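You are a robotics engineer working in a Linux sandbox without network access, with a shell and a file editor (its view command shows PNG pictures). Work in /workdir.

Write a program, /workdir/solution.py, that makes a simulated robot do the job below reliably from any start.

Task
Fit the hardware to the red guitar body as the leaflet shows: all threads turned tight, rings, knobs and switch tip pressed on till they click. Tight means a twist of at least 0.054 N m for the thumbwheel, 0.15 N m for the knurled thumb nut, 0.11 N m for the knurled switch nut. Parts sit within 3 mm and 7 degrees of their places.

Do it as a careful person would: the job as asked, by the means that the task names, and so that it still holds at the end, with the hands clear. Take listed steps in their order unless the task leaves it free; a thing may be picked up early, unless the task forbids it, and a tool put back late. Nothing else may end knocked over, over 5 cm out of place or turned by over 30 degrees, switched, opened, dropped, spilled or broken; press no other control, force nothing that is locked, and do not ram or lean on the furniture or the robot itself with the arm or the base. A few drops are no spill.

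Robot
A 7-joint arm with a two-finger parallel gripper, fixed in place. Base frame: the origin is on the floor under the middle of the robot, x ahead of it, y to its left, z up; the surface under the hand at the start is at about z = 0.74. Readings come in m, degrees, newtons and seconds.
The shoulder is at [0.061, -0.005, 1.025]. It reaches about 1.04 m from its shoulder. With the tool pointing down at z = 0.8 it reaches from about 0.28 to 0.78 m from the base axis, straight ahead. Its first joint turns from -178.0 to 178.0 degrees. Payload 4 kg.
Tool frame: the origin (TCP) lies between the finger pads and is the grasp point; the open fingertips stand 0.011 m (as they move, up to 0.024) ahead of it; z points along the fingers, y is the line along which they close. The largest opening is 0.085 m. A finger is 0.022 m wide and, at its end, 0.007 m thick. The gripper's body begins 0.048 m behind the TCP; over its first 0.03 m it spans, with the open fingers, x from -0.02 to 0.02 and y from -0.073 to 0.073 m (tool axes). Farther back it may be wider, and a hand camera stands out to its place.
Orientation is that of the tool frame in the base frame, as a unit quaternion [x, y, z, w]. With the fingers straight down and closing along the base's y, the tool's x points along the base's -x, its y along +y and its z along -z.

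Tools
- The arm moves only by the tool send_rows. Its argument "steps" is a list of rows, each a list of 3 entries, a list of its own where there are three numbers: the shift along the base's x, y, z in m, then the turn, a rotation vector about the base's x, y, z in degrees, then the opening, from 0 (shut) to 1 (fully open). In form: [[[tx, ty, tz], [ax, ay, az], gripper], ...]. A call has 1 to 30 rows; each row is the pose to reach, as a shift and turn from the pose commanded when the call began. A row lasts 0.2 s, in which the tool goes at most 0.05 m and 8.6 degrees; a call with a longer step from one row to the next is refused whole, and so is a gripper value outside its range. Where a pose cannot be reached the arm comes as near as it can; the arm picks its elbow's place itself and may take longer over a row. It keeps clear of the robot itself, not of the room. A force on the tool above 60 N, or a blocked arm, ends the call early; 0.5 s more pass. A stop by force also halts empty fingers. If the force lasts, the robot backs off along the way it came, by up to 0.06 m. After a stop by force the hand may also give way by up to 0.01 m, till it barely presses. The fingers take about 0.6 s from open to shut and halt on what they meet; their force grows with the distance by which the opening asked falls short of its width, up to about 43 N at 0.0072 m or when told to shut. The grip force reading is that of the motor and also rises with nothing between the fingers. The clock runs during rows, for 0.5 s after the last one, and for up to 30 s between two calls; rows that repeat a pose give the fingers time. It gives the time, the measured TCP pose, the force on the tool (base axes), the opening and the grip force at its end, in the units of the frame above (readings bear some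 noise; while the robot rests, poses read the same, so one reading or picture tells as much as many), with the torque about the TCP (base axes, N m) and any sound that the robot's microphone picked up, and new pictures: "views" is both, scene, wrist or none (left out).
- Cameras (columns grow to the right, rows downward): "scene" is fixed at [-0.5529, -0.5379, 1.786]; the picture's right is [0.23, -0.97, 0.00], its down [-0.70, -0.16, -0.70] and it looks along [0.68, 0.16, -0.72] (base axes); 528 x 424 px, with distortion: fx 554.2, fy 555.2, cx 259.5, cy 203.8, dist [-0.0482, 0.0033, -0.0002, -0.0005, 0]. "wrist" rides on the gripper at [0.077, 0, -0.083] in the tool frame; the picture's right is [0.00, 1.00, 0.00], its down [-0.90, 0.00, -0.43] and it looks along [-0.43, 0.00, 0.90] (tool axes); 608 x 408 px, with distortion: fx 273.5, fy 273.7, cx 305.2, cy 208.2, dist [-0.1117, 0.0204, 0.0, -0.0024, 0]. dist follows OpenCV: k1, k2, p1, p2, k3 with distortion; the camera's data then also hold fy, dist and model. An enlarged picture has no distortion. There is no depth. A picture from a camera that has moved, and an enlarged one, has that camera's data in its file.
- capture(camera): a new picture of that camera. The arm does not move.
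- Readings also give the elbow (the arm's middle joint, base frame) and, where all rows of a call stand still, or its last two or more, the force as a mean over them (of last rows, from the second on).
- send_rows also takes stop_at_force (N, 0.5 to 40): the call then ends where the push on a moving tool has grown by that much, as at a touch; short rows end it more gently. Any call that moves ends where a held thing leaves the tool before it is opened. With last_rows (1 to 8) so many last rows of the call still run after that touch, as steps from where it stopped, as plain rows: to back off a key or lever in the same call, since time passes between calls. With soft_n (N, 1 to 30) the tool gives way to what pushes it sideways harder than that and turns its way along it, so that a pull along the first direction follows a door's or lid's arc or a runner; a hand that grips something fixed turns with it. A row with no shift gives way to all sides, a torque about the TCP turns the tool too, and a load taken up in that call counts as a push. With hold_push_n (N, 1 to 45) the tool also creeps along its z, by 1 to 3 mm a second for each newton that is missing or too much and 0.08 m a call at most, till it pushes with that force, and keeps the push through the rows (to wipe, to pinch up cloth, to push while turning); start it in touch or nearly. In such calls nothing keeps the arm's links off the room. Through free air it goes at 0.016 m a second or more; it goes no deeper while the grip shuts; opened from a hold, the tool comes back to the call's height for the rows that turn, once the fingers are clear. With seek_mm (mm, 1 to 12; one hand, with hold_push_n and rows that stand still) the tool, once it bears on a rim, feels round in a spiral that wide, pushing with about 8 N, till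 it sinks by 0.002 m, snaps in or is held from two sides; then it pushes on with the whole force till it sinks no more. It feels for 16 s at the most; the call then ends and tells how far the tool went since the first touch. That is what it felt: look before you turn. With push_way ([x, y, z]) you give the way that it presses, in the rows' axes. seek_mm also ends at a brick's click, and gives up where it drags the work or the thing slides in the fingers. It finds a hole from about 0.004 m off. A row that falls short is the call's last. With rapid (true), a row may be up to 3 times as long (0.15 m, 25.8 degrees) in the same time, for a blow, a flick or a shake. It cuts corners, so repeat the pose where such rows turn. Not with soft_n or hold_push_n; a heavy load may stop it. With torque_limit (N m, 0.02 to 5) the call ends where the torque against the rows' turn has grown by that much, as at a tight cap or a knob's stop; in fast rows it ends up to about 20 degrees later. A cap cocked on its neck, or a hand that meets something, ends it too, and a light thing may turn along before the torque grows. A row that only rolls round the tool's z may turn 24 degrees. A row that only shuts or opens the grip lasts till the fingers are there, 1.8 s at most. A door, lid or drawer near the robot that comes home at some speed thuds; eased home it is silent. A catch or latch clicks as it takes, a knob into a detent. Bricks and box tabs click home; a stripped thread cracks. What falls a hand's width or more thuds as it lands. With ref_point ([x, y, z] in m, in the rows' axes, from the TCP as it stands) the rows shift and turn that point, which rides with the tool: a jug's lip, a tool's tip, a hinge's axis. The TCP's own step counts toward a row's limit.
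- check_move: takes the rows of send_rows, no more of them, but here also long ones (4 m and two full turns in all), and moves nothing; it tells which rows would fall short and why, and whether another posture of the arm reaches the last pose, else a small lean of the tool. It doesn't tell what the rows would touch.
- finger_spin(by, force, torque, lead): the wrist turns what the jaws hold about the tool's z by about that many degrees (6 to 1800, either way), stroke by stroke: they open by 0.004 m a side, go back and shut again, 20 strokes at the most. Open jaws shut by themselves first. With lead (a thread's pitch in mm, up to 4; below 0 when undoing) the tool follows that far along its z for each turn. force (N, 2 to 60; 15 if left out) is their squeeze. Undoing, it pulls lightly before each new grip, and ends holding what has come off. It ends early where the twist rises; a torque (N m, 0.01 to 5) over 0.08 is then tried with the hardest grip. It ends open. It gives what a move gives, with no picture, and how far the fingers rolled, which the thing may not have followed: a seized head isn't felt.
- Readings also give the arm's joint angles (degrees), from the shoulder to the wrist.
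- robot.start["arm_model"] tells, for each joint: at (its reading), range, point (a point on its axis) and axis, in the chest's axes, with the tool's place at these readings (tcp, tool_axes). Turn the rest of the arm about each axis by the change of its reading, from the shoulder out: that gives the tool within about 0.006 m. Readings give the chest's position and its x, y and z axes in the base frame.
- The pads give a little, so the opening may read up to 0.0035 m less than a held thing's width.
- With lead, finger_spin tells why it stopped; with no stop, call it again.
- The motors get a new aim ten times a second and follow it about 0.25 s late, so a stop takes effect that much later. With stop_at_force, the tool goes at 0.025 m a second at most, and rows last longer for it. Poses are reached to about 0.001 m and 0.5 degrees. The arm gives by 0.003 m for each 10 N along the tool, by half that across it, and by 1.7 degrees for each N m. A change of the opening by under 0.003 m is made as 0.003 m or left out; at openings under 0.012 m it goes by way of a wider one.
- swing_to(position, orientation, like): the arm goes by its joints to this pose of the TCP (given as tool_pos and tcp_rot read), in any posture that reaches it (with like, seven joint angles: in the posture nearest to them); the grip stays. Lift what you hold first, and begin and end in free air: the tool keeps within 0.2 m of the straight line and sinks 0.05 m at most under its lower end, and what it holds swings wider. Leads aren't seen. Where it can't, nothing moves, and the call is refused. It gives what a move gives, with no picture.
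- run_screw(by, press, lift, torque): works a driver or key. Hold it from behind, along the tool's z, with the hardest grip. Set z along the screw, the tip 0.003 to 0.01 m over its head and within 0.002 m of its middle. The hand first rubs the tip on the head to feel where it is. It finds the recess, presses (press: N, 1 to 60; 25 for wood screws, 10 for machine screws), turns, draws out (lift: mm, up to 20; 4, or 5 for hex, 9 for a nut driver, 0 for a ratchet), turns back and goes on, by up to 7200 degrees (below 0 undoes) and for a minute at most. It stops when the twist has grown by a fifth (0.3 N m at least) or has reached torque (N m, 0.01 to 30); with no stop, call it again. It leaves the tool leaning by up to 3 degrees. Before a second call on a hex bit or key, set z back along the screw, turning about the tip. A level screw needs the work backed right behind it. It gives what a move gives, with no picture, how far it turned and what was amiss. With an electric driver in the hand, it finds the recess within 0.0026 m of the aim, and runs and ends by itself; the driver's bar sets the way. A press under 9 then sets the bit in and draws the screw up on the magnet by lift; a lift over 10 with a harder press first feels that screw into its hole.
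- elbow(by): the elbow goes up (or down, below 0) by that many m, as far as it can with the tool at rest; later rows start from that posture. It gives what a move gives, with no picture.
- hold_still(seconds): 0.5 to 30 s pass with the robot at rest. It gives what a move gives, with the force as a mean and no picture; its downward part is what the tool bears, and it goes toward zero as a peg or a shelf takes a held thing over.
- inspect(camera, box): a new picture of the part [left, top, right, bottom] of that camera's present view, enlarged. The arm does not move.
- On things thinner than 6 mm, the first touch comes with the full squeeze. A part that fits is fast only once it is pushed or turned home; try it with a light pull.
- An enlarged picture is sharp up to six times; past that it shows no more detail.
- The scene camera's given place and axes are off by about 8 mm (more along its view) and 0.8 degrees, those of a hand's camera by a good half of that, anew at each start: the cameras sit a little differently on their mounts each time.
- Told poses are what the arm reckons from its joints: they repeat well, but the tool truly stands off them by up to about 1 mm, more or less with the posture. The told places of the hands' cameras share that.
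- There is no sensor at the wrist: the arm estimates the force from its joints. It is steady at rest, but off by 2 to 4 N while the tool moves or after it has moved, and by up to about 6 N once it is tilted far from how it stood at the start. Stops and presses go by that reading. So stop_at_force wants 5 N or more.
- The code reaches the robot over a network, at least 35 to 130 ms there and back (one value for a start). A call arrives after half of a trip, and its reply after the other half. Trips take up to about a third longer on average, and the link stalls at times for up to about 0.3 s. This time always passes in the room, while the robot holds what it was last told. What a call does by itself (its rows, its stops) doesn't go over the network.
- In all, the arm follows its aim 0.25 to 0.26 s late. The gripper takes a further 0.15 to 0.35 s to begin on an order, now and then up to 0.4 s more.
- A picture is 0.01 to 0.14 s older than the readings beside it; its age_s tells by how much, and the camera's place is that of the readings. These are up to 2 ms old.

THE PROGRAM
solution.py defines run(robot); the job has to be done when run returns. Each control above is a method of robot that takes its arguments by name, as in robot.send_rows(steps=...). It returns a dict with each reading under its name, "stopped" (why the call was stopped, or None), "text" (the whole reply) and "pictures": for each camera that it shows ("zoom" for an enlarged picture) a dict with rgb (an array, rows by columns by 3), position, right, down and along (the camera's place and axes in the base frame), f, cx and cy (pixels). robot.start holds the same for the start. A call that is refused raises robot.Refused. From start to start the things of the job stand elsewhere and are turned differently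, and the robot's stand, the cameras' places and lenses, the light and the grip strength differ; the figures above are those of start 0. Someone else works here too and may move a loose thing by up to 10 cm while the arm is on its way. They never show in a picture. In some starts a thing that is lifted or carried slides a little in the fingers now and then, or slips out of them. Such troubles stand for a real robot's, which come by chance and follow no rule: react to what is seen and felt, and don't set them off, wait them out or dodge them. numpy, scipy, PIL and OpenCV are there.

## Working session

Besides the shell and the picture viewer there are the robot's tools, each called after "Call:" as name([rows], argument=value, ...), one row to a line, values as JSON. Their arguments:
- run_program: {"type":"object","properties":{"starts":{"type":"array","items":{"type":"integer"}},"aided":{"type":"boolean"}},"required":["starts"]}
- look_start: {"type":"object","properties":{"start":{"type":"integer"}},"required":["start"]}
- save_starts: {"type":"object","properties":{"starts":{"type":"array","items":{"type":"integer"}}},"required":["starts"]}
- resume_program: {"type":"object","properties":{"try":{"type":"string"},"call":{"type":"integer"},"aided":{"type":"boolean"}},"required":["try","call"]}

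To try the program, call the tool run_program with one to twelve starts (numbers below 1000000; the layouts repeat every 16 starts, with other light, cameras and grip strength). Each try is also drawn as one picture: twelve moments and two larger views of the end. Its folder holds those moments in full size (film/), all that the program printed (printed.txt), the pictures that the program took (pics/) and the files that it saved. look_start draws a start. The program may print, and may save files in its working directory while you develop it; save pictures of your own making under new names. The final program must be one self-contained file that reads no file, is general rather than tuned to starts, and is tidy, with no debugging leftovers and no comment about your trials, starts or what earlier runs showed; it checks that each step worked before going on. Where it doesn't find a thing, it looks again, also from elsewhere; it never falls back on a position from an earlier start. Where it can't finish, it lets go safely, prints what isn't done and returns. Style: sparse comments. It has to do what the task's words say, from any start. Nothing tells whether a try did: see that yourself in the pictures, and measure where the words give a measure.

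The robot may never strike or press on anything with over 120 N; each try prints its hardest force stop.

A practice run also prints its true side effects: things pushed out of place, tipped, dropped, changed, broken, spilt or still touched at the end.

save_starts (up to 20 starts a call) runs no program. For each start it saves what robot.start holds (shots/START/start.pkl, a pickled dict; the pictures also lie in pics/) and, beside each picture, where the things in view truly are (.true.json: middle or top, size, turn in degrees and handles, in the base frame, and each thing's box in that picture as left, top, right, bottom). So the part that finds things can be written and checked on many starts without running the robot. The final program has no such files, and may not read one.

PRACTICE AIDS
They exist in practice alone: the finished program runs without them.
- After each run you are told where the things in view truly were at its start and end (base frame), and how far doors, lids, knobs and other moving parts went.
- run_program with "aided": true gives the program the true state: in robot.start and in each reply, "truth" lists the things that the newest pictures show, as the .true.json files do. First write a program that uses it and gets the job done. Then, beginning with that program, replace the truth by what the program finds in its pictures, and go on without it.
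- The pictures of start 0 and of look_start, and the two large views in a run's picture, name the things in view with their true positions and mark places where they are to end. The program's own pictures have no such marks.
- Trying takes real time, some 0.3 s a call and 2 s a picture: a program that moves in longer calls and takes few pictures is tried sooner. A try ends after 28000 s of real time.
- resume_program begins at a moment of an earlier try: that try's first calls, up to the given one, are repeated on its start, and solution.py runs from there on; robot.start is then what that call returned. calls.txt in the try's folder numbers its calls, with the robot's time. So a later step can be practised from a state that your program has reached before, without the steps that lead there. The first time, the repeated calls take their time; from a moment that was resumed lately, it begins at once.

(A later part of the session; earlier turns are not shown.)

```bash
cd /workdir && awk '/^=====/{n++} n==2' runs/036_start52/printed.txt | head -50 | cut -c1-200; echo ......; awk '/^=====/{n++} n==2' runs/036_start53/printed.txt | head -50 | cut -c1-200
```

```text
===== thumbwheel (-89, -37)
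 [81] watch [-355.2  -32.1    0. ] rot[-0.   0.  59.4] sup 0.79
 [84] watch [-354.4  -31.7    1.7] rot[ -0.    0.  138.3] sup 0.91
 [84] hindrance None
 [87] watch [-354.7  -31.4    1.7] rot[   0.     0.  -143.3] sup 0.84
 [88] approach thumbwheel final=True risk=1.4 cost=1.6 tilt=0 width=18 open=26 held=[-0.  -0.  24.2]
   #90 send stop_a=8 p[-354.5  -31.3  -20.2] F[0.1 0.2 1.5] w26.4 j=37,-14  
 [92] grasp w=16.8 g=53
 [94] check_hold shift [-0.2 -0.5  0. ] rot [-0.   0.   0.1] sup [0.95, 0.95, 0.96] w=16.8
 [95] sight_body [-0.3 -0.1] sup 0.88 0.88
DROP thumbwheel [-89.  -37.5 102.6] t=224 w=9
 [99] insert FAILED sup [0.88, 0.88]
Setback: the thumbwheel has slipped out of the fingers.
loc 0.9  [104] check_body [0. 0. 0.] rot[0. 0. 0.] seen [(0.88, '[-0.5  0.5  0.1] rot[-0.  -0.1  0.1]')]
   suspect n=16 top=1.15 score=0.98 at [-95.3 -48.9  50.2] z.up=0.98
 [117] hunt [-95.5 -49.3   0. ] found [('thumbwheel', '[-95.1 -48.5  47.8] rot[  10.7    6.4 -117.7]', 0.98)]
  FOUND score 0.98 tilt 10 true [-95.  -49.1  50. ] tilt 170 off 0
 [117] scan [-88.4 -37.5   0. ] found [('thumbwheel', '[-95.1 -48.5  47.8] rot[  10.7    6.4 -117.7]', 0.98)]
 [117] hindrance None
 [120] watch [-95.  -48.4  47.8] rot[  10.9    6.5 -118.5] sup 0.90
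 [121] approach thumbwheel final=True risk=1.7 cost=2.7 tilt=11 width=18 open=26 held=[-0.2  0.  24.4]
   #123 send stop_a=8 p[-97.2 -52.4  26.6] F[-0.1  0.9  1. ] w26.4 j=21,-35  
   #124 send stop_a=8 p[-97.  -52.1  26.1] F[ 1.1  0.4 -0.3] w26.4 j=20,-34  
 [126] grasp w=16.8 g=53
 [128] check_hold shift [ 0.1 -0.5 -0. ] rot [ 0.  -0.  -0.1] sup [0.96, 0.95, 0.95] w=16.8
 [129] sight_body [-0.5 -0.1] sup 0.89 0.89
   #133 send stop_a=7 p[-89.3 -36.9  28. ] F[-1.4 -0.2  6. ] w16.8 j=39,-14  
 [134] insert foot [ 0.4 -0.3 -0.1] rot[-0.1 -0.1  0. ]
   #140 send stop_a=7 p[-89.5 -37.1  25.9] F[ 0.  -0.3  0.8] w23.6 j=39,-3  
   #156 fing by=14 torque=0.14 lead=0.05 p[-89.4 -37.1  25.5] F[0.8 0.  0.9] w26.4 j=39,-10  {'fingers rolled': 14.0, 'strokes': 1}
   #163 fing by=14 torque=0.14 lead=0.05 p[-89.2 -37.4  25.8] F[-0.9  0.4 -1.2] w25.6 j=37,-9  {'fingers rolled': 14.0, 'strokes': 1}
   #170 fing by=14 torque=0.14 lead=0.05 p[-89.6 -36.9  25.5] F[-0.3  0.   0.4] w26.0 j=41,-5  {'fingers rolled': 14.0, 'strokes': 1}
   #177 fing by=14 torque=0.14 lead=0.05 p[-89.3 -37.5  25.5] F[-0.3 -0.1  0.2] w26.4 j=39,-12  {'fingers rolled': 14.0, 'strokes': 1}
   #184 fing by=14 torque=0.14 lead=0.05 p[-90.  -37.2  25.9] F[ 0.2 -0.9 -0.3] w25.6 j=38,-18  {'fingers rolled': 14.0, 'strokes': 1}
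   #191 fing by=14 torque=0.14 lead=0.05 p[-89.3 -36.9  26.1] F[-0.7  0.   0.6] w26.0 j=42,-5  {'fingers rolled': 14.0, 'strokes': 1}
   #198 fing by=14 torque=0.14 lead=0.05 p[-89.8 -37.   25.6] F[-0.1  0.5 -0.6] w26.4 j=40,-13  {'fingers rolled': 14.0, 'strokes': 1}
   #205 fing by=14 torque=0.14 lead=0.05 p[-89.5 -37.7  25.6] F[1.  0.4 0. ] w25.6 j=38,-11  {'fingers rolled': 14.0, 'strokes': 1}
   #212 fing by=14 torque=0.14 lead=0.05 p[-89.6 -37.   25.8] F[-0.5  0.1  0.4] w25.6 j=40,-0  {'fingers rolled': 14.0, 'strokes': 1}
   #219 fing by=14 torque=0.14 lead=0.05 p[-89.8 -37.2  25.4] F[0.  0.4 0.4] w26.4 j=38,-6  {'fingers rolled': 14.0, 'strokes': 1}
   #222 send torque=0.33 p[-89.1 -37.4  25.3] F[ 0.1  0.3 -0.9] w16.8 j=57,68 row 2: the torque grew by the amount asked 
   #226 fing by=14 torque=0.14 lead=0.05 p[-89.1 -36.9  25.8] F[-0.7  0.2 -0.1] w26.4 j=40,6  {'fingers rolled': 14.0, 'strokes': 1}
   #233 fing by=14 torque=0.14 lead=0.05 p[-89.9 -37.   25.6] F[-0.5 -0.1  0.2] w25.6 j=41,-4  {'fingers rolled': 14.0, 'strokes': 1}
   #240 fing by=14 torque=0.14 lead=0.05 p[-89.4 -37.2  25.6] F[-0.1  0.6  1.3] w26.4 j=38,-9  {'fingers rolled': 14.0, 'strokes': 1}
   #247 fing by=14 torque=0.14 lead=0.05 p[-89.7 -37.6  25. ] F[-0.8 -0.3 -0.2] w25.6 j=38,-16  {'fingers rolled': 14.0, 'strokes': 1}
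   #254 fing by=14 torque=0.14 lead=0.05 p[-89.1 -37.8  25.8] F[0.3 0.3 0.4] w26.0 j=41,-4  {'fingers rolled': 14.0, 'strokes': 1}
   #257 send torque=0.33 p[-89.4 -37.   25.9] F[-0.6 -0.1 -0.1] w16.4 j=39,-19 row 11: the torque grew by the amount asked 
   #261 fing by=14 torque=0.14 lead=0.05 p[-89.  -37.5  25.4] F[-1.1 -0.2  0.7] w25.6 j=38,9  {'fingers rolled': 14.0, 'strokes': 1}
   #268 fing by=14 torque=0.14 lead=0.05 p[-90.1 -37.3  25.4] F[ 0.5 -0.4 -0.1] w25.6 j=38,-11  {'fingers rolled': 14.0, 'strokes': 1}
   #275 fing by=14 torque=0.14 lead=0.05 p[-89.3 -37.4  25.5] F[0.1 0.9 0.5] w26.0 j=41,-3  {'fingers rolled': 14.0, 'strokes': 1}
   #282 fing by=14 torque=0.14 lead=0.05 p[-89.4 -36.8  25.8] F[1.2 1.4 1.5] w26.4 j=39,-8  {'fingers rolled': 14.0, 'strokes': 1}
......
===== thumbwheel (-89, -37)
 [81] watch [-400.3   -6.4    3.9] rot[  7.7   8.3 -85.8] sup 0.86
 [84] watch [-400.8   -6.4    3.3] rot[  7.1   8.4 -80.2] sup 0.93
 [84] hindrance None
 [87] watch [-400.5   -6.8    3.3] rot[  7.2   8.8 -77.9] sup 0.81
 [88] approach thumbwheel final=True risk=5.3 cost=6.9 tilt=10 width=18 open=23 held=[-0.4  0.1 25.3]
   #90 send stop_a=8 p[-399.9  -10.1  -18.5] F[1.  0.6 3.2] w23.8 j=33,-52  
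   #91 send stop_a=7 p[-400.5  -10.   -18.6] F[0.3 0.5 3.1] w23.8 j=34,-52 row 7: touch 
 [94] grasp w=17.5 g=39
DROP thumbwheel [-87.5 -55.6 103.9] t=231 w=9
 [96] insert FAILED sup [0.45, 0.81]
Setback: the arm was held up on its way (the held thing left the tool).
Also, the thumbwheel has slipped out of the fingers.
loc 0.88  [101] check_body [0. 0. 0.] rot[0. 0. 0.] seen [(0.88, '[-0.6  0.3  0.1] rot[-0.  -0.2  0.1]')]
   suspect n=20 top=1.11 score=0.91 at [-144.4  -59.6   48.5] z.up=1.00
 [114] hunt [-144.4  -59.6    0. ] found [('thumbwheel', '[-144.4  -59.6   46. ] rot[  0.7   0.8 -81.5]', 0.91)]
  FOUND score 0.91 tilt 1 true [-145.   -58.9   49. ] tilt 180 off 1
 [114] scan [-87.5 -55.6   0. ] found [('thumbwheel', '[-144.4  -59.6   46. ] rot[  0.7   0.8 -81.5]', 0.91)]
 [114] hindrance None
 [117] watch [-144.4  -59.6   46. ] rot[   0.1    0.  -138.3] sup 0.85
 [118] approach thumbwheel final=True risk=0.4 cost=0.8 tilt=0 width=18 open=29 held=[-0.  -0.  24.2]
   #120 send stop_a=8 p[-144.4  -60.    24.1] F[ 0.5 -0.1  2.5] w28.7 j=37,-38  
 [122] grasp w=17.5 g=39
 [124] check_hold shift [-0.   0.3 -0. ] rot [ 0.   0.  -0.2] sup [0.96, 0.96, 0.96] w=17.5
 [125] sight_body [0.  0.1] sup 0.93 0.94
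   #129 send stop_a=7 p[-89.  -37.4  27.4] F[-1.2  0.8  3.2] w17.5 j=40,-10  
 [129] insert foot [ 0.  -0.5 -0. ] rot[-0.3 -0.2  0.2]
   #135 send stop_a=7 p[-89.3 -36.9  25.4] F[0.8 0.6 2. ] w24.4 j=40,-15  
   #147 send torque=0.33 p[-89.  -36.9  25.8] F[ 0.4 -0.1  0.2] w16.8 j=39,8 row 9: the torque grew by the amount asked 
   #151 fing by=14 torque=0.14 lead=0.05 p[-88.9 -36.8  25.8] F[-1.4  0.4  0.4] w26.1 j=39,-6  {'fingers rolled': 14.0, 'strokes': 1}
   #154 send torque=0.33 p[-89.5 -37.1  25.8] F[-0.3  0.1  0.7] w17.5 j=50,54 row 3: the torque grew by the amount asked 
   #158 fing by=14 torque=0.14 lead=0.05 p[-88.9 -37.2  25.7] F[ 0.5  0.3 -1.2] w25.7 j=43,1  {'fingers rolled': 14.0, 'strokes': 1}
   #165 fing by=14 torque=0.14 lead=0.05 p[-88.7 -36.7  25.7] F[-0.2  1.3 -0.2] w26.1 j=42,-16  {'fingers rolled': 14.0, 'strokes': 1}
   #172 fing by=14 torque=0.14 lead=0.05 p[-88.7 -37.2  24.9] F[0.3 0.9 0.3] w26.4 j=39,-21  {'fingers rolled': 14.0, 'strokes': 1}
   #179 fing by=14 torque=0.14 lead=0.05 p[-89.7 -36.6  25.5] F[0.  0.9 1.4] w25.7 j=39,-26  {'fingers rolled': 14.0, 'strokes': 1}
   #186 fing by=14 torque=0.14 lead=0.05 p[-89.  -37.2  26.3] F[-0.1  0.1  0.2] w26.4 j=42,-20  {'fingers rolled': 14.0, 'strokes': 1}
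   #193 fing by=14 torque=0.14 lead=0.05 p[-89.5 -37.7  24.9] F[0.7 0.6 2.2] w26.4 j=40,-26  {'fingers rolled': 14.0, 'strokes': 1}
   #200 fing by=14 torque=0.14 lead=0.05 p[-89.  -36.8  24.8] F[0.5 0.3 1.6] w25.7 j=39,-24  {'fingers rolled': 14.0, 'strokes': 1}
   #207 fing by=14 torque=0.14 lead=0.05 p[-88.5 -37.3  26. ] F[0.1 0.8 0.9] w26.1 j=42,-16  {'fingers rolled': 14.0, 'strokes': 1}
   #214 fing by=14 torque=0.14 lead=0.05 p[-89.2 -36.7  25.7] F[-0.9  0.   1.9] w27.7 j=39,-21  {'fingers rolled': 14.0, 'strokes': 1}
   #221 fing by=14 torque=0.14 lead=0.05 p[-89.6 -37.5  25.2] F[-1.1  1.2  1.5] w25.7 j=39,-26  {'fingers rolled': 14.0, 'strokes': 1}
   #228 fing by=14 torque=0.14 lead=0.05 p[-88.7 -36.9  25.9] F[-0.8  0.7  1.2] w26.1 j=41,-14  {'fingers rolled': 14.0, 'strokes': 1}
   #235 fing by=14 torque=0.14 lead=0.05 p[-89.  -36.9  25.5] F[0.5 1.2 1.3] w27.7 j=39,-20  {'fingers rolled': 14.0, 'strokes': 1}
   #242 fing by=14 torque=0.14 lead=0.05 p[-89.4 -37.2  25.7] F[-0.4  0.2  1.1] w25.7 j=39,-23  {'fingers rolled': 14.0, 'strokes': 1}
   #249 fing by=14 torque=0.14 lead=0.05 p[-89.1 -37.   25.6] F[-1.3  1.1  1. ] w26.1 j=41,-16  {'fingers rolled': 14.0, 'strokes': 1}
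   #256 fing by=14 torque=0.14 lead=0.05 p[-89.2 -37.4  25.1] F[0.4 0.  1.7] w26.4 j=39,-20  {'fingers rolled': 14.0, 'strokes': 1}
   #263 fing by=14 torque=0.14 lead=0.05 p[-88.5 -37.7  25.2] F[-0.1  0.7  3.1] w25.7 j=39,-23  {'fingers rolled': 14.0, 'strokes': 1}
   #266 send torque=0.33 p[-89.6 -35.8  25.5] F[ 0.5 -0.2  1.8] w16.5 j=40,2 row 9: the torque grew by the amount asked 
   #270 fing by=14 torque=0.14 lead=0.05 p[-88.6 -37.4  25.5] F[-0.6  0.7  1. ] w27.7 j=39,8  {'fingers rolled': 14.0, 'strokes': 1}
   #277 fing by=14 torque=0.14 lead=0.05 p[-89.4 -37.3  26.1] F[-0.6  0.1  1.5] w26.4 j=40,-17  {'fingers rolled': 14.0, 'strokes': 1}
```

```bash
cd /workdir; sed -n 46,110p src/35_kinds.py; for d in runs/036*; do awk -v d=$(basename $d) '/^=====/{job=$2" "$3} /FOUND/{print d, job, $0}' $d/printed.txt; done | sed 's/036_start//; s/true \[.*\] tilt/true/; s/FOUND score//' | awk '{printf "%s; ", $0} NR%2==0{print ""}' | cut -c1-150
```

```text
def dark(rgb):
    return neutral(rgb) and rgb.mean() < 135


def pale(rgb):
    return neutral(rgb) and rgb.mean() > 120


class Kind:
    """A sort of thing. Period is the turn after which it looks the same, 0 where it is round."""

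    def __init__(self, name, count, shape, period, tint=None, perch=0, reversible=False, lies=0):
        self.name, self.count, self.shape, self.period, self.tint = name, count, shape, period, tint
        self.perch, self.reversible = perch * MM, reversible
        self.corners = np.vstack([solid.corners for solid in shape.solids])
        self.inside = np.vstack([self.corners * (s, s, 1) for s in (1, 0.7, 0.4, 0.1)])
        self.height = self.corners[:, 2].max()
        self.width, self.length = sorted(np.ptp(self.corners[:, :2], axis=0))
        self.middle = frame(UP * self.height / 2)
        self.postures = [np.eye(4), self.resting((-1, 0, 0)), self.resting(-UP)]
        self.preferred = self.postures[lies:] + self.postures[:lies]
        self.lying = self.preferred[0]
        self.radius = np.linalg.norm(carried(self.lying, self.corners)[:, :2], axis=1).max()

    def resting(self, up):
        """Its pose on the ground over the origin with the given direction of its own upward."""
        pose = frame(rot=rotation(arc(up, UP))) @ inverse(self.middle)
        return lifted(pose, -carried(pose, self.corners)[:, 2].min())

    def tipped(self, lying):
        """A pose from which it falls into a posture, over an edge along its length."""
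        return self.resting((about(1, 32) @ lying)[2, :3])

    def plain(self, pose):
        """The one of a pose's look-alikes that has its top up if it can, and its -x side above its +x side."""
        if self.reversible and pose[2, 2] < 0:
            pose = pose @ self.middle @ about(1, 180) @ inverse(self.middle)
        turn = heading(-pose[2])
        return pose @ about(2, turn - wrapped(turn, self.period) if self.period else turn)


WHEEL = Kind("thumbwheel", 2, disc(17.8, 5, 4.6), 0, perch=4, reversible=True)
THUMB_NUT = Kind("thumb nut", 2, disc(20.8, 10, 8.6), 0, reversible=True)
SWITCH_NUT = Kind("switch nut", 1, disc(18.8, 6.5, 12.6), 0, reversible=True)
WASHER = Kind("switch washer", 1, disc(36, 2, 12.8), 0, pale, perch=6, reversible=True)
KNOB = Kind("knob", 4, Shape([Solid(circle(24.85), 0, 12.9, 0.99, 0.8)], step=0.5, under=[(circle(6.6), 0)]), 0)
TIP = Kind("switch tip", 1, Shape([Solid(circle(9.3), 0, 14.4, step=0.6), Solid(circle(9.3), 14.4, 17.5, 0.57, 0.6, False)],
                                  step=0.6, under=[(circle(4.2), 0)]), 0, orange, lies=1)
PAD = Kind("pad", 2, Shape([Solid(rounded(37.2, 69.1, 3.5), 0.8, 7.8)]), 180, blue, reversible=True)
PICKUP = Kind("pickup", 2, Shape([Solid(rounded(37.7, 69.6, 4), 0.7, 21.5)], holes(4.6, POLES, 22.2), 2.0), 180, neutral)
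RING = Kind("ring", 2, Shape([Solid(rounded(47.6, 87.7, 3.2), 0.3, 7)], [(rounded(39.2, 71.2, 3), 7)], 1.5,
                             [(rounded(39.2, 71.2, 3), 0.3)]), 180, pale, reversible=True)
TAILPIECE = Kind("tailpiece", 1, Shape(
    [Solid(rounded(18.4, 103, 9.1), 0, 7.6), Solid(rounded(15.5, 57, 2), 7.6, 14.5, foot=False, top=False)],
    holes(9.1, [(0, -41), (0, 41)], 7.6), 0.7, holes(9.1, [(0, -41), (0, 41)], 0)), 180)
BRIDGE = Kind("bridge", 1, Shape(
    [Solid(rounded(11.9, 87.2, 5.9), 0, 10)] + [Solid(saddle, 10, 12.8, foot=False) for saddle in SADDLES],
    holes(5, [(0, -37), (0, 37)], 10), 0.6, holes(5, [(0, -37), (0, 37)], 0)), 180)
GUARD = Kind("pickguard", 1, Shape([Solid(GUARD_OUTLINE, 0.6, 2.5)], holes(5, GUARD_HOLES, 2.5), 0.5), 360, pale, 8)
KINDS = [GUARD, RING, PICKUP, PAD, TAILPIECE, BRIDGE, WASHER, THUMB_NUT, SWITCH_NUT, WHEEL, KNOB, TIP]
RESTS = [Kind("strip", 2, rest(23.8, 73.5, [(0, 24.7, 14, 7), (0, -25.3, 10.6, 3)]), 360, dark),
         Kind("plate", 1, rest(78.5, 73.5, [(-27.3, -15, 19, 11), (27, -24.8, 16, 11), (20.4, 24.7, 8.6, 3)]),
              360, dark)]
48 switch nut    0.98 tilt 2 no truth; 48 switch nut    0.71 tilt 87 no truth; 
48 switch nut    0.74 tilt 80 no truth; 48 switch nut    0.67 tilt 86 no truth; 
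48 switch nut    0.98 tilt 0 no truth; 48 pad (-45,    0.75 tilt 5 true 0 off 14; 
48 pad (45,    1.01 tilt 0 true 0 off 1; 48 pad (45,    0.97 tilt 0 true 0 off 0; 
48 black pickup    0.81 tilt 1 true 0 off 1; 48 ring (-45,    0.95 tilt 13 true 13 off 0; 
48 ring (45,    0.90 tilt 0 true 0 off 1; 48 ring (45,    0.91 tilt 0 true 0 off 0; 
48 pickguard (48.8,    0.88 tilt 0 true 0 off 1; 48 pickguard (48.8,    0.96 tilt 4 true 4 off 1; 
48 black knob    0.86 tilt 1 true 0 off 262; 49 tailpiece (-133,    0.89 tilt 1 true 0 off 1; 
49 silver pickup    0.95 tilt 13 true 13 off 1; 49 switch tip    0.89 tilt 89 no truth; 
49 black knob    0.86 tilt 2 true 0 off 382; 50 switch washer    0.77 tilt 1 true 0 off 0; 
50 switch washer    0.75 tilt 1 true 0 off 1; 50 switch washer    0.79 tilt 4 true 0 off 1; 
50 tailpiece (-133,    0.94 tilt 6 true 6 off 1; 50 thumb nut    0.97 tilt 1 true 0 off 1; 
50 pad (45,    0.76 tilt 5 true 0 off 13; 50 ring (45,    0.91 tilt 0 true 0 off 0; 
50 bridge (-89,    0.80 tilt 0 true 0 off 1; 50 gold knob    0.96 tilt 86 true 85 off 1; 
50 gold knob    0.83 tilt 31 true 31 off 2; 51 thumbwheel (-89,    1.01 tilt 0 true 0 off 1; 
51 switch nut    0.93 tilt 0 no truth; 51 silver pickup    0.87 tilt 1 true 0 off 1; 
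51 ring (-45,    0.96 tilt 0 true 0 off 1; 51 bridge (-89,    0.92 tilt 1 true 0 off 1; 
51 gold knob    0.92 tilt 1 true 0 off 1; 52 thumbwheel (-89,    0.98 tilt 10 true 170 off 0; 
52 thumbwheel (-89,    0.89 tilt 1 true 180 off 1; 52 thumbwheel (-89,    0.88 tilt 1 true 180 off 1; 
52 thumbwheel (-89,    0.92 tilt 2 true 180 off 0; 52 thumbwheel (-89,    0.91 tilt 0 true 180 off 0; 
52 thumbwheel (-89,    0.91 tilt 1 true 180 off 0; 52 thumbwheel (-89,    0.89 tilt 1 true 180 off 0; 
52 thumbwheel (-89,    0.89 tilt 1 true 180 off 1; 52 thumbwheel (-89,    0.92 tilt 1 true 180 off 1; 
52 thumbwheel (-89,    0.89 tilt 1 true 180 off 0; 52 thumbwheel (-89,    0.90 tilt 0 true 180 off 1; 
52 thumbwheel (-89,    0.89 tilt 1 true 180 off 0; 53 thumbwheel (-89,    0.91 tilt 1 true 180 off 1; 
53 thumbwheel (-89,    0.94 tilt 1 true 180 off 1; 53 thumbwheel (-89,    0.87 tilt 1 true 180 off 1; 
53 thumbwheel (-89,    0.92 tilt 0 true 180 off 1; 53 thumbwheel (-89,    0.90 tilt 1 true 180 off 1; 
53 thumbwheel (-89,    0.90 tilt 1 true 180 off 1; 53 thumbwheel (-89,    0.93 tilt 1 true 180 off 1; 
53 thumbwheel (-89,    0.92 tilt 0 true 180 off 1; 53 thumbwheel (-89,    0.93 tilt 0 true 180 off 1; 
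53 thumbwheel (-89,    0.90 tilt 1 true 180 off 0; 53 thumbwheel (-89,    0.90 tilt 1 true 180 off 1; 
53 thumbwheel (-89,    0.92 tilt 1 true 180 off 1; 54 thumbwheel (-89,    0.91 tilt 33 true 33 off 0; 
54 thumbwheel (-89,    0.86 tilt 0 true 0 off 1; 54 tailpiece (-133,    1.00 tilt 4 true 0 off 1; 
54 pad (45,    0.74 tilt 5 true 0 off 15; 54 bridge (-89,    0.96 tilt 1 true 0 off 1; 
54 bridge (-89,    0.96 tilt 3 true 0 off 2; 54 bridge (-89,    0.94 tilt 0 true 0 off 1; 
54 black knob    0.89 tilt 5 true 4 off 134; 55 thumbwheel (-89,    0.96 tilt 1 true 0 off 1; 
55 thumb nut    0.95 tilt 1 true 0 off 0; 55 ring (-45,    0.95 tilt 17 true 17 off 1; 
55 switch tip    0.95 tilt 89 no truth; 55 black knob    0.92 tilt 1 true 0 off 399; 
55 black knob    0.94 tilt 0 true 0 off 356; 55 black knob    0.90 tilt 179 true 0 off 271; 
55 gold knob    0.96 tilt 2 true 0 off 2; 55 gold knob    0.96 tilt 0 true 0 off 1; 
56 tailpiece (-133,    0.88 tilt 1 true 0 off 1; 56 tailpiece (-133,    0.80 tilt 90 true 90 off 1; 
56 tailpiece (-133,    0.90 tilt 90 true 90 off 1; 56 switch nut    0.94 tilt 0 no truth; 
56 switch nut    0.92 tilt 0 no truth; 56 thumb nut    0.97 tilt 1 true 0 off 0; 
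56 pad (-45,    0.68 tilt 6 true 0 off 14; 56 ring (-45,    0.99 tilt 0 true 0 off 1; 
56 gold knob    0.91 tilt 2 true 0 off 1; 59 tailpiece (-133,    0.84 tilt 0 true 0 off 1; 
59 ring (-45,    0.92 tilt 34 true 34 off 1; 59 ring (45,    0.99 tilt 0 true 0 off 0; 
59 bridge (-89,    0.72 tilt 176 true 0 off 4; 59 bridge (-89,    0.85 tilt 92 true 90 off 1; 
59 bridge (-89,    0.94 tilt 1 true 0 off 1; 59 black knob    0.94 tilt 1 true 0 off 300; 
59 gold knob    0.97 tilt 179 true 180 off 1; 60 switch nut    0.96 tilt 0 no truth; 
60 thumb nut    0.81 tilt 1 true 0 off 1; 60 pad (45,    0.95 tilt 0 true 0 off 0; 
60 bridge (-89,    0.92 tilt 1 true 0 off 1; 60 switch tip    0.83 tilt 89 no truth; 
60 black knob    0.88 tilt 1 true 0 off 314; 62 thumbwheel (-89,    0.97 tilt 0 true 0 off 0; 
62 tailpiece (-133,    0.91 tilt 0 true 0 off 1; 62 black pickup    0.86 tilt 0 true 0 off 1; 
62 ring (-45,    0.99 tilt 0 true 0 off 1; 62 ring (45,    1.00 tilt 2 true 2 off 1; 
62 pickguard (48.8,    0.91 tilt 3 true 0 off 2; 62 bridge (-89,    0.96 tilt 1 true 0 off 1; 
62 gold knob    0.74 tilt 93 true 85 off 166; 62 gold knob    0.60 tilt 95 true 85 off 134; 
62 gold knob    0.68 tilt 89 true 85 off 161; 62 gold knob    0.69 tilt 84 true 85 off 161; 
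62 gold knob    0.67 tilt 89 true 85 off 161; 62 gold knob    0.71 tilt 82 true 85 off 191; 
62 gold knob    0.66 tilt 94 true 85 off 127; 62 gold knob    0.61 tilt 90 true 85 off 182; 
62 gold knob    0.67 tilt 88 true 85 off 197; 62 gold knob    0.67 tilt 90 true 85 off 162; 
62 gold knob    0.62 tilt 94 true 85 off 197; 62 gold knob    0.70 tilt 82 true 85 off 192; 
62 gold knob    0.82 tilt 85 true 85 off 150; 62 gold knob    0.88 tilt 83 true 85 off 1; 
62 gold knob    0.92 tilt 2 true 0 off 1; 
```

```bash
cd /workdir && cat dev/show.py; grep -n "watch\|check_hold\|sits" runs/036_start53/printed.txt | head -16 | cut -c1-120; ls runs/036_start53/pics | head -80 | tr '\n' ' '; ls -la runs/036_start53/log.pkl
```

```text
# usage: show.py cols scale run:call ...   -> v/a.png
exec(open('/workdir/dev/off.py').read())
cols,sc=int(sys.argv[1]),float(sys.argv[2]);ims=[];C={}
for a in sys.argv[3:]:
    r,cs=a.split(':');d=glob.glob(f'/workdir/runs/{r}')[0]
    if d not in C: C[d]={e['call']:e for e in loadrun(d)['log'] if 'pic' in e}
    for c in cs.split(','):
        c=int(c) if c!='last' else max(C[d]);k=min(C[d],key=lambda x:abs(x-c));im=np.ascontiguousarray(C[d][k]['view'].rgb).copy()
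        cv2.putText(im,f'{r} {k}',(4,16),0,.55,(0,255,0),2);ims.append(im)
sheet(ims,cols,'/workdir/v/a.png',sc)
7: [30] watch [-344.9  -28.6    1.4] rot[   0.     0.  -174.7] sup 0.89
8: [33] watch [-344.9  -28.2    1.7] rot[-0.   0.  77.4] sup 0.81
10: [36] watch [-344.7  -28.4    1.6] rot[  0.    0.  -70.6] sup 0.89
14: [43] check_hold shift [0.  0.4 0. ] rot [ 0.  0. -0.] sup [0.93, 0.93, 0.93] w=16.8
22: [78] sits True [0.2 0.1 0.2] rot[-0.4 -0.4  0.2] sup 0.85
25: [81] watch [-400.3   -6.4    3.9] rot[  7.7   8.3 -85.8] sup 0.86
26: [84] watch [-400.8   -6.4    3.3] rot[  7.1   8.4 -80.2] sup 0.93
28: [87] watch [-400.5   -6.8    3.3] rot[  7.2   8.8 -77.9] sup 0.81
43: [117] watch [-144.4  -59.6   46. ] rot[   0.1    0.  -138.3] sup 0.85
47: [124] check_hold shift [-0.   0.3 -0. ] rot [ 0.   0.  -0.2] sup [0.96, 0.96, 0.96] w=17.5
000_scene.json 000_scene.png 000_wrist.json 000_wrist.png 003_zoom.json 003_zoom.png 005_zoom.json 005_zoom.png 008_zoom.json 008_zoom.png 010_zoom.json 010_zoom.png 014_zoom.json 014_zoom.png 016_zoom.json 016_zoom.png 019_zoom.json 019_zoom.png 022_zoom.json 022_zoom.png 023_zoom.json 023_zoom.png 024_zoom.json 024_zoom.png 027_zoom.json 027_zoom.png 028_zoom.json 028_zoom.png 031_zoom.json 031_zoom.png 032_zoom.json 032_zoom.png 033_zoom.json 033_zoom.png 039_zoom.json 039_zoom.png 043_zoom.json 043_zoom.png 047_zoom.json 047_zoom.png 056_zoom.json 056_zoom.png 057_zoom.json 057_zoom.png 102_zoom.json 102_zoom.png 105_zoom.json 105_zoom.png 1071_zoom.json 1071_zoom.png 1074_zoom.json 1074_zoom.png 1075_zoom.json 1075_zoom.png 1078_zoom.json 1078_zoom.png 1081_zoom.json 1081_zoom.png 1084_zoom.json 1084_zoom.png 109_zoom.json 109_zoom.png 112_zoom.json 112_zoom.png 1217_zoom.json 1217_zoom.png 1220_zoom.json 1220_zoom.png 1221_zoom.json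 1221_zoom.png 1224_zoom.json 1224_zoom.png 1227_zoom.json 1227_zoom.png 1230_zoom.json 1230_zoom.png 128_zoom.json 128_zoom.png 131_zoom.json 131_zoom.png -rw-r--r-- 1 agent agent 5305495 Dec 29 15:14 runs/036_start53/log.pkl
```

```bash
cd /workdir && timeout 200 python3 dev/show.py 4 0.62 036_start53:30,33,36,43,78,84,114,117,124 036_start52:43,120,128
```

```text
(no output)
```

View /workdir/v/a.png

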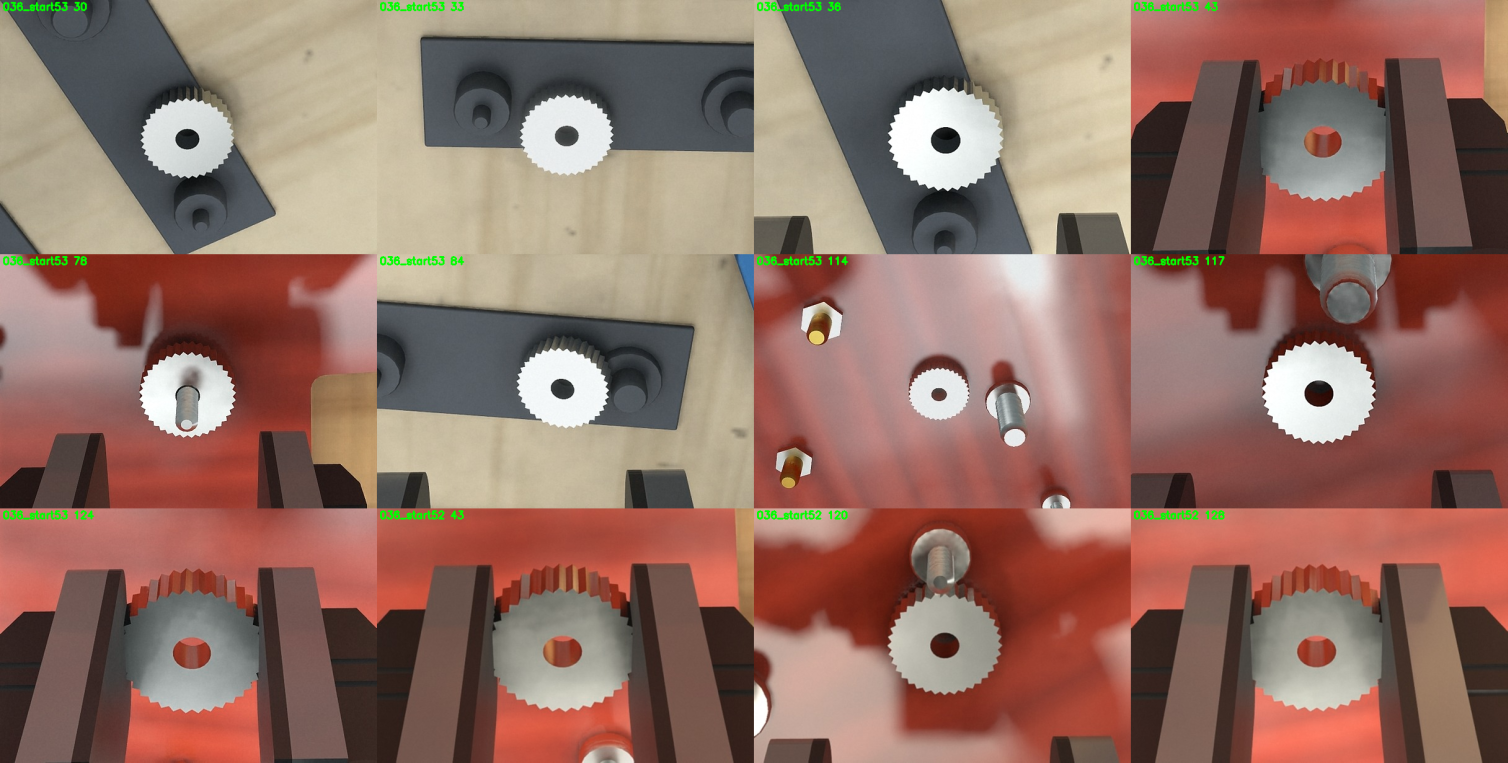

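```bash
cd /workdir && wc -l src/*.py && ls
```

```text
   141 src/10_geometry.py
    97 src/20_view.py
   110 src/30_shapes.py
   110 src/35_kinds.py
   177 src/40_fit.py
   129 src/45_find.py
   147 src/47_hunt.py
    95 src/50_room.py
   221 src/60_hand.py
   169 src/70_grips.py
   248 src/80_bench.py
   215 src/85_handling.py
   310 src/87_fitting.py
    17 src/90_run.py
  2186 total
__pycache__
dev
mk.sh
pics
runs
shots
solution.py
src
start0
v
```

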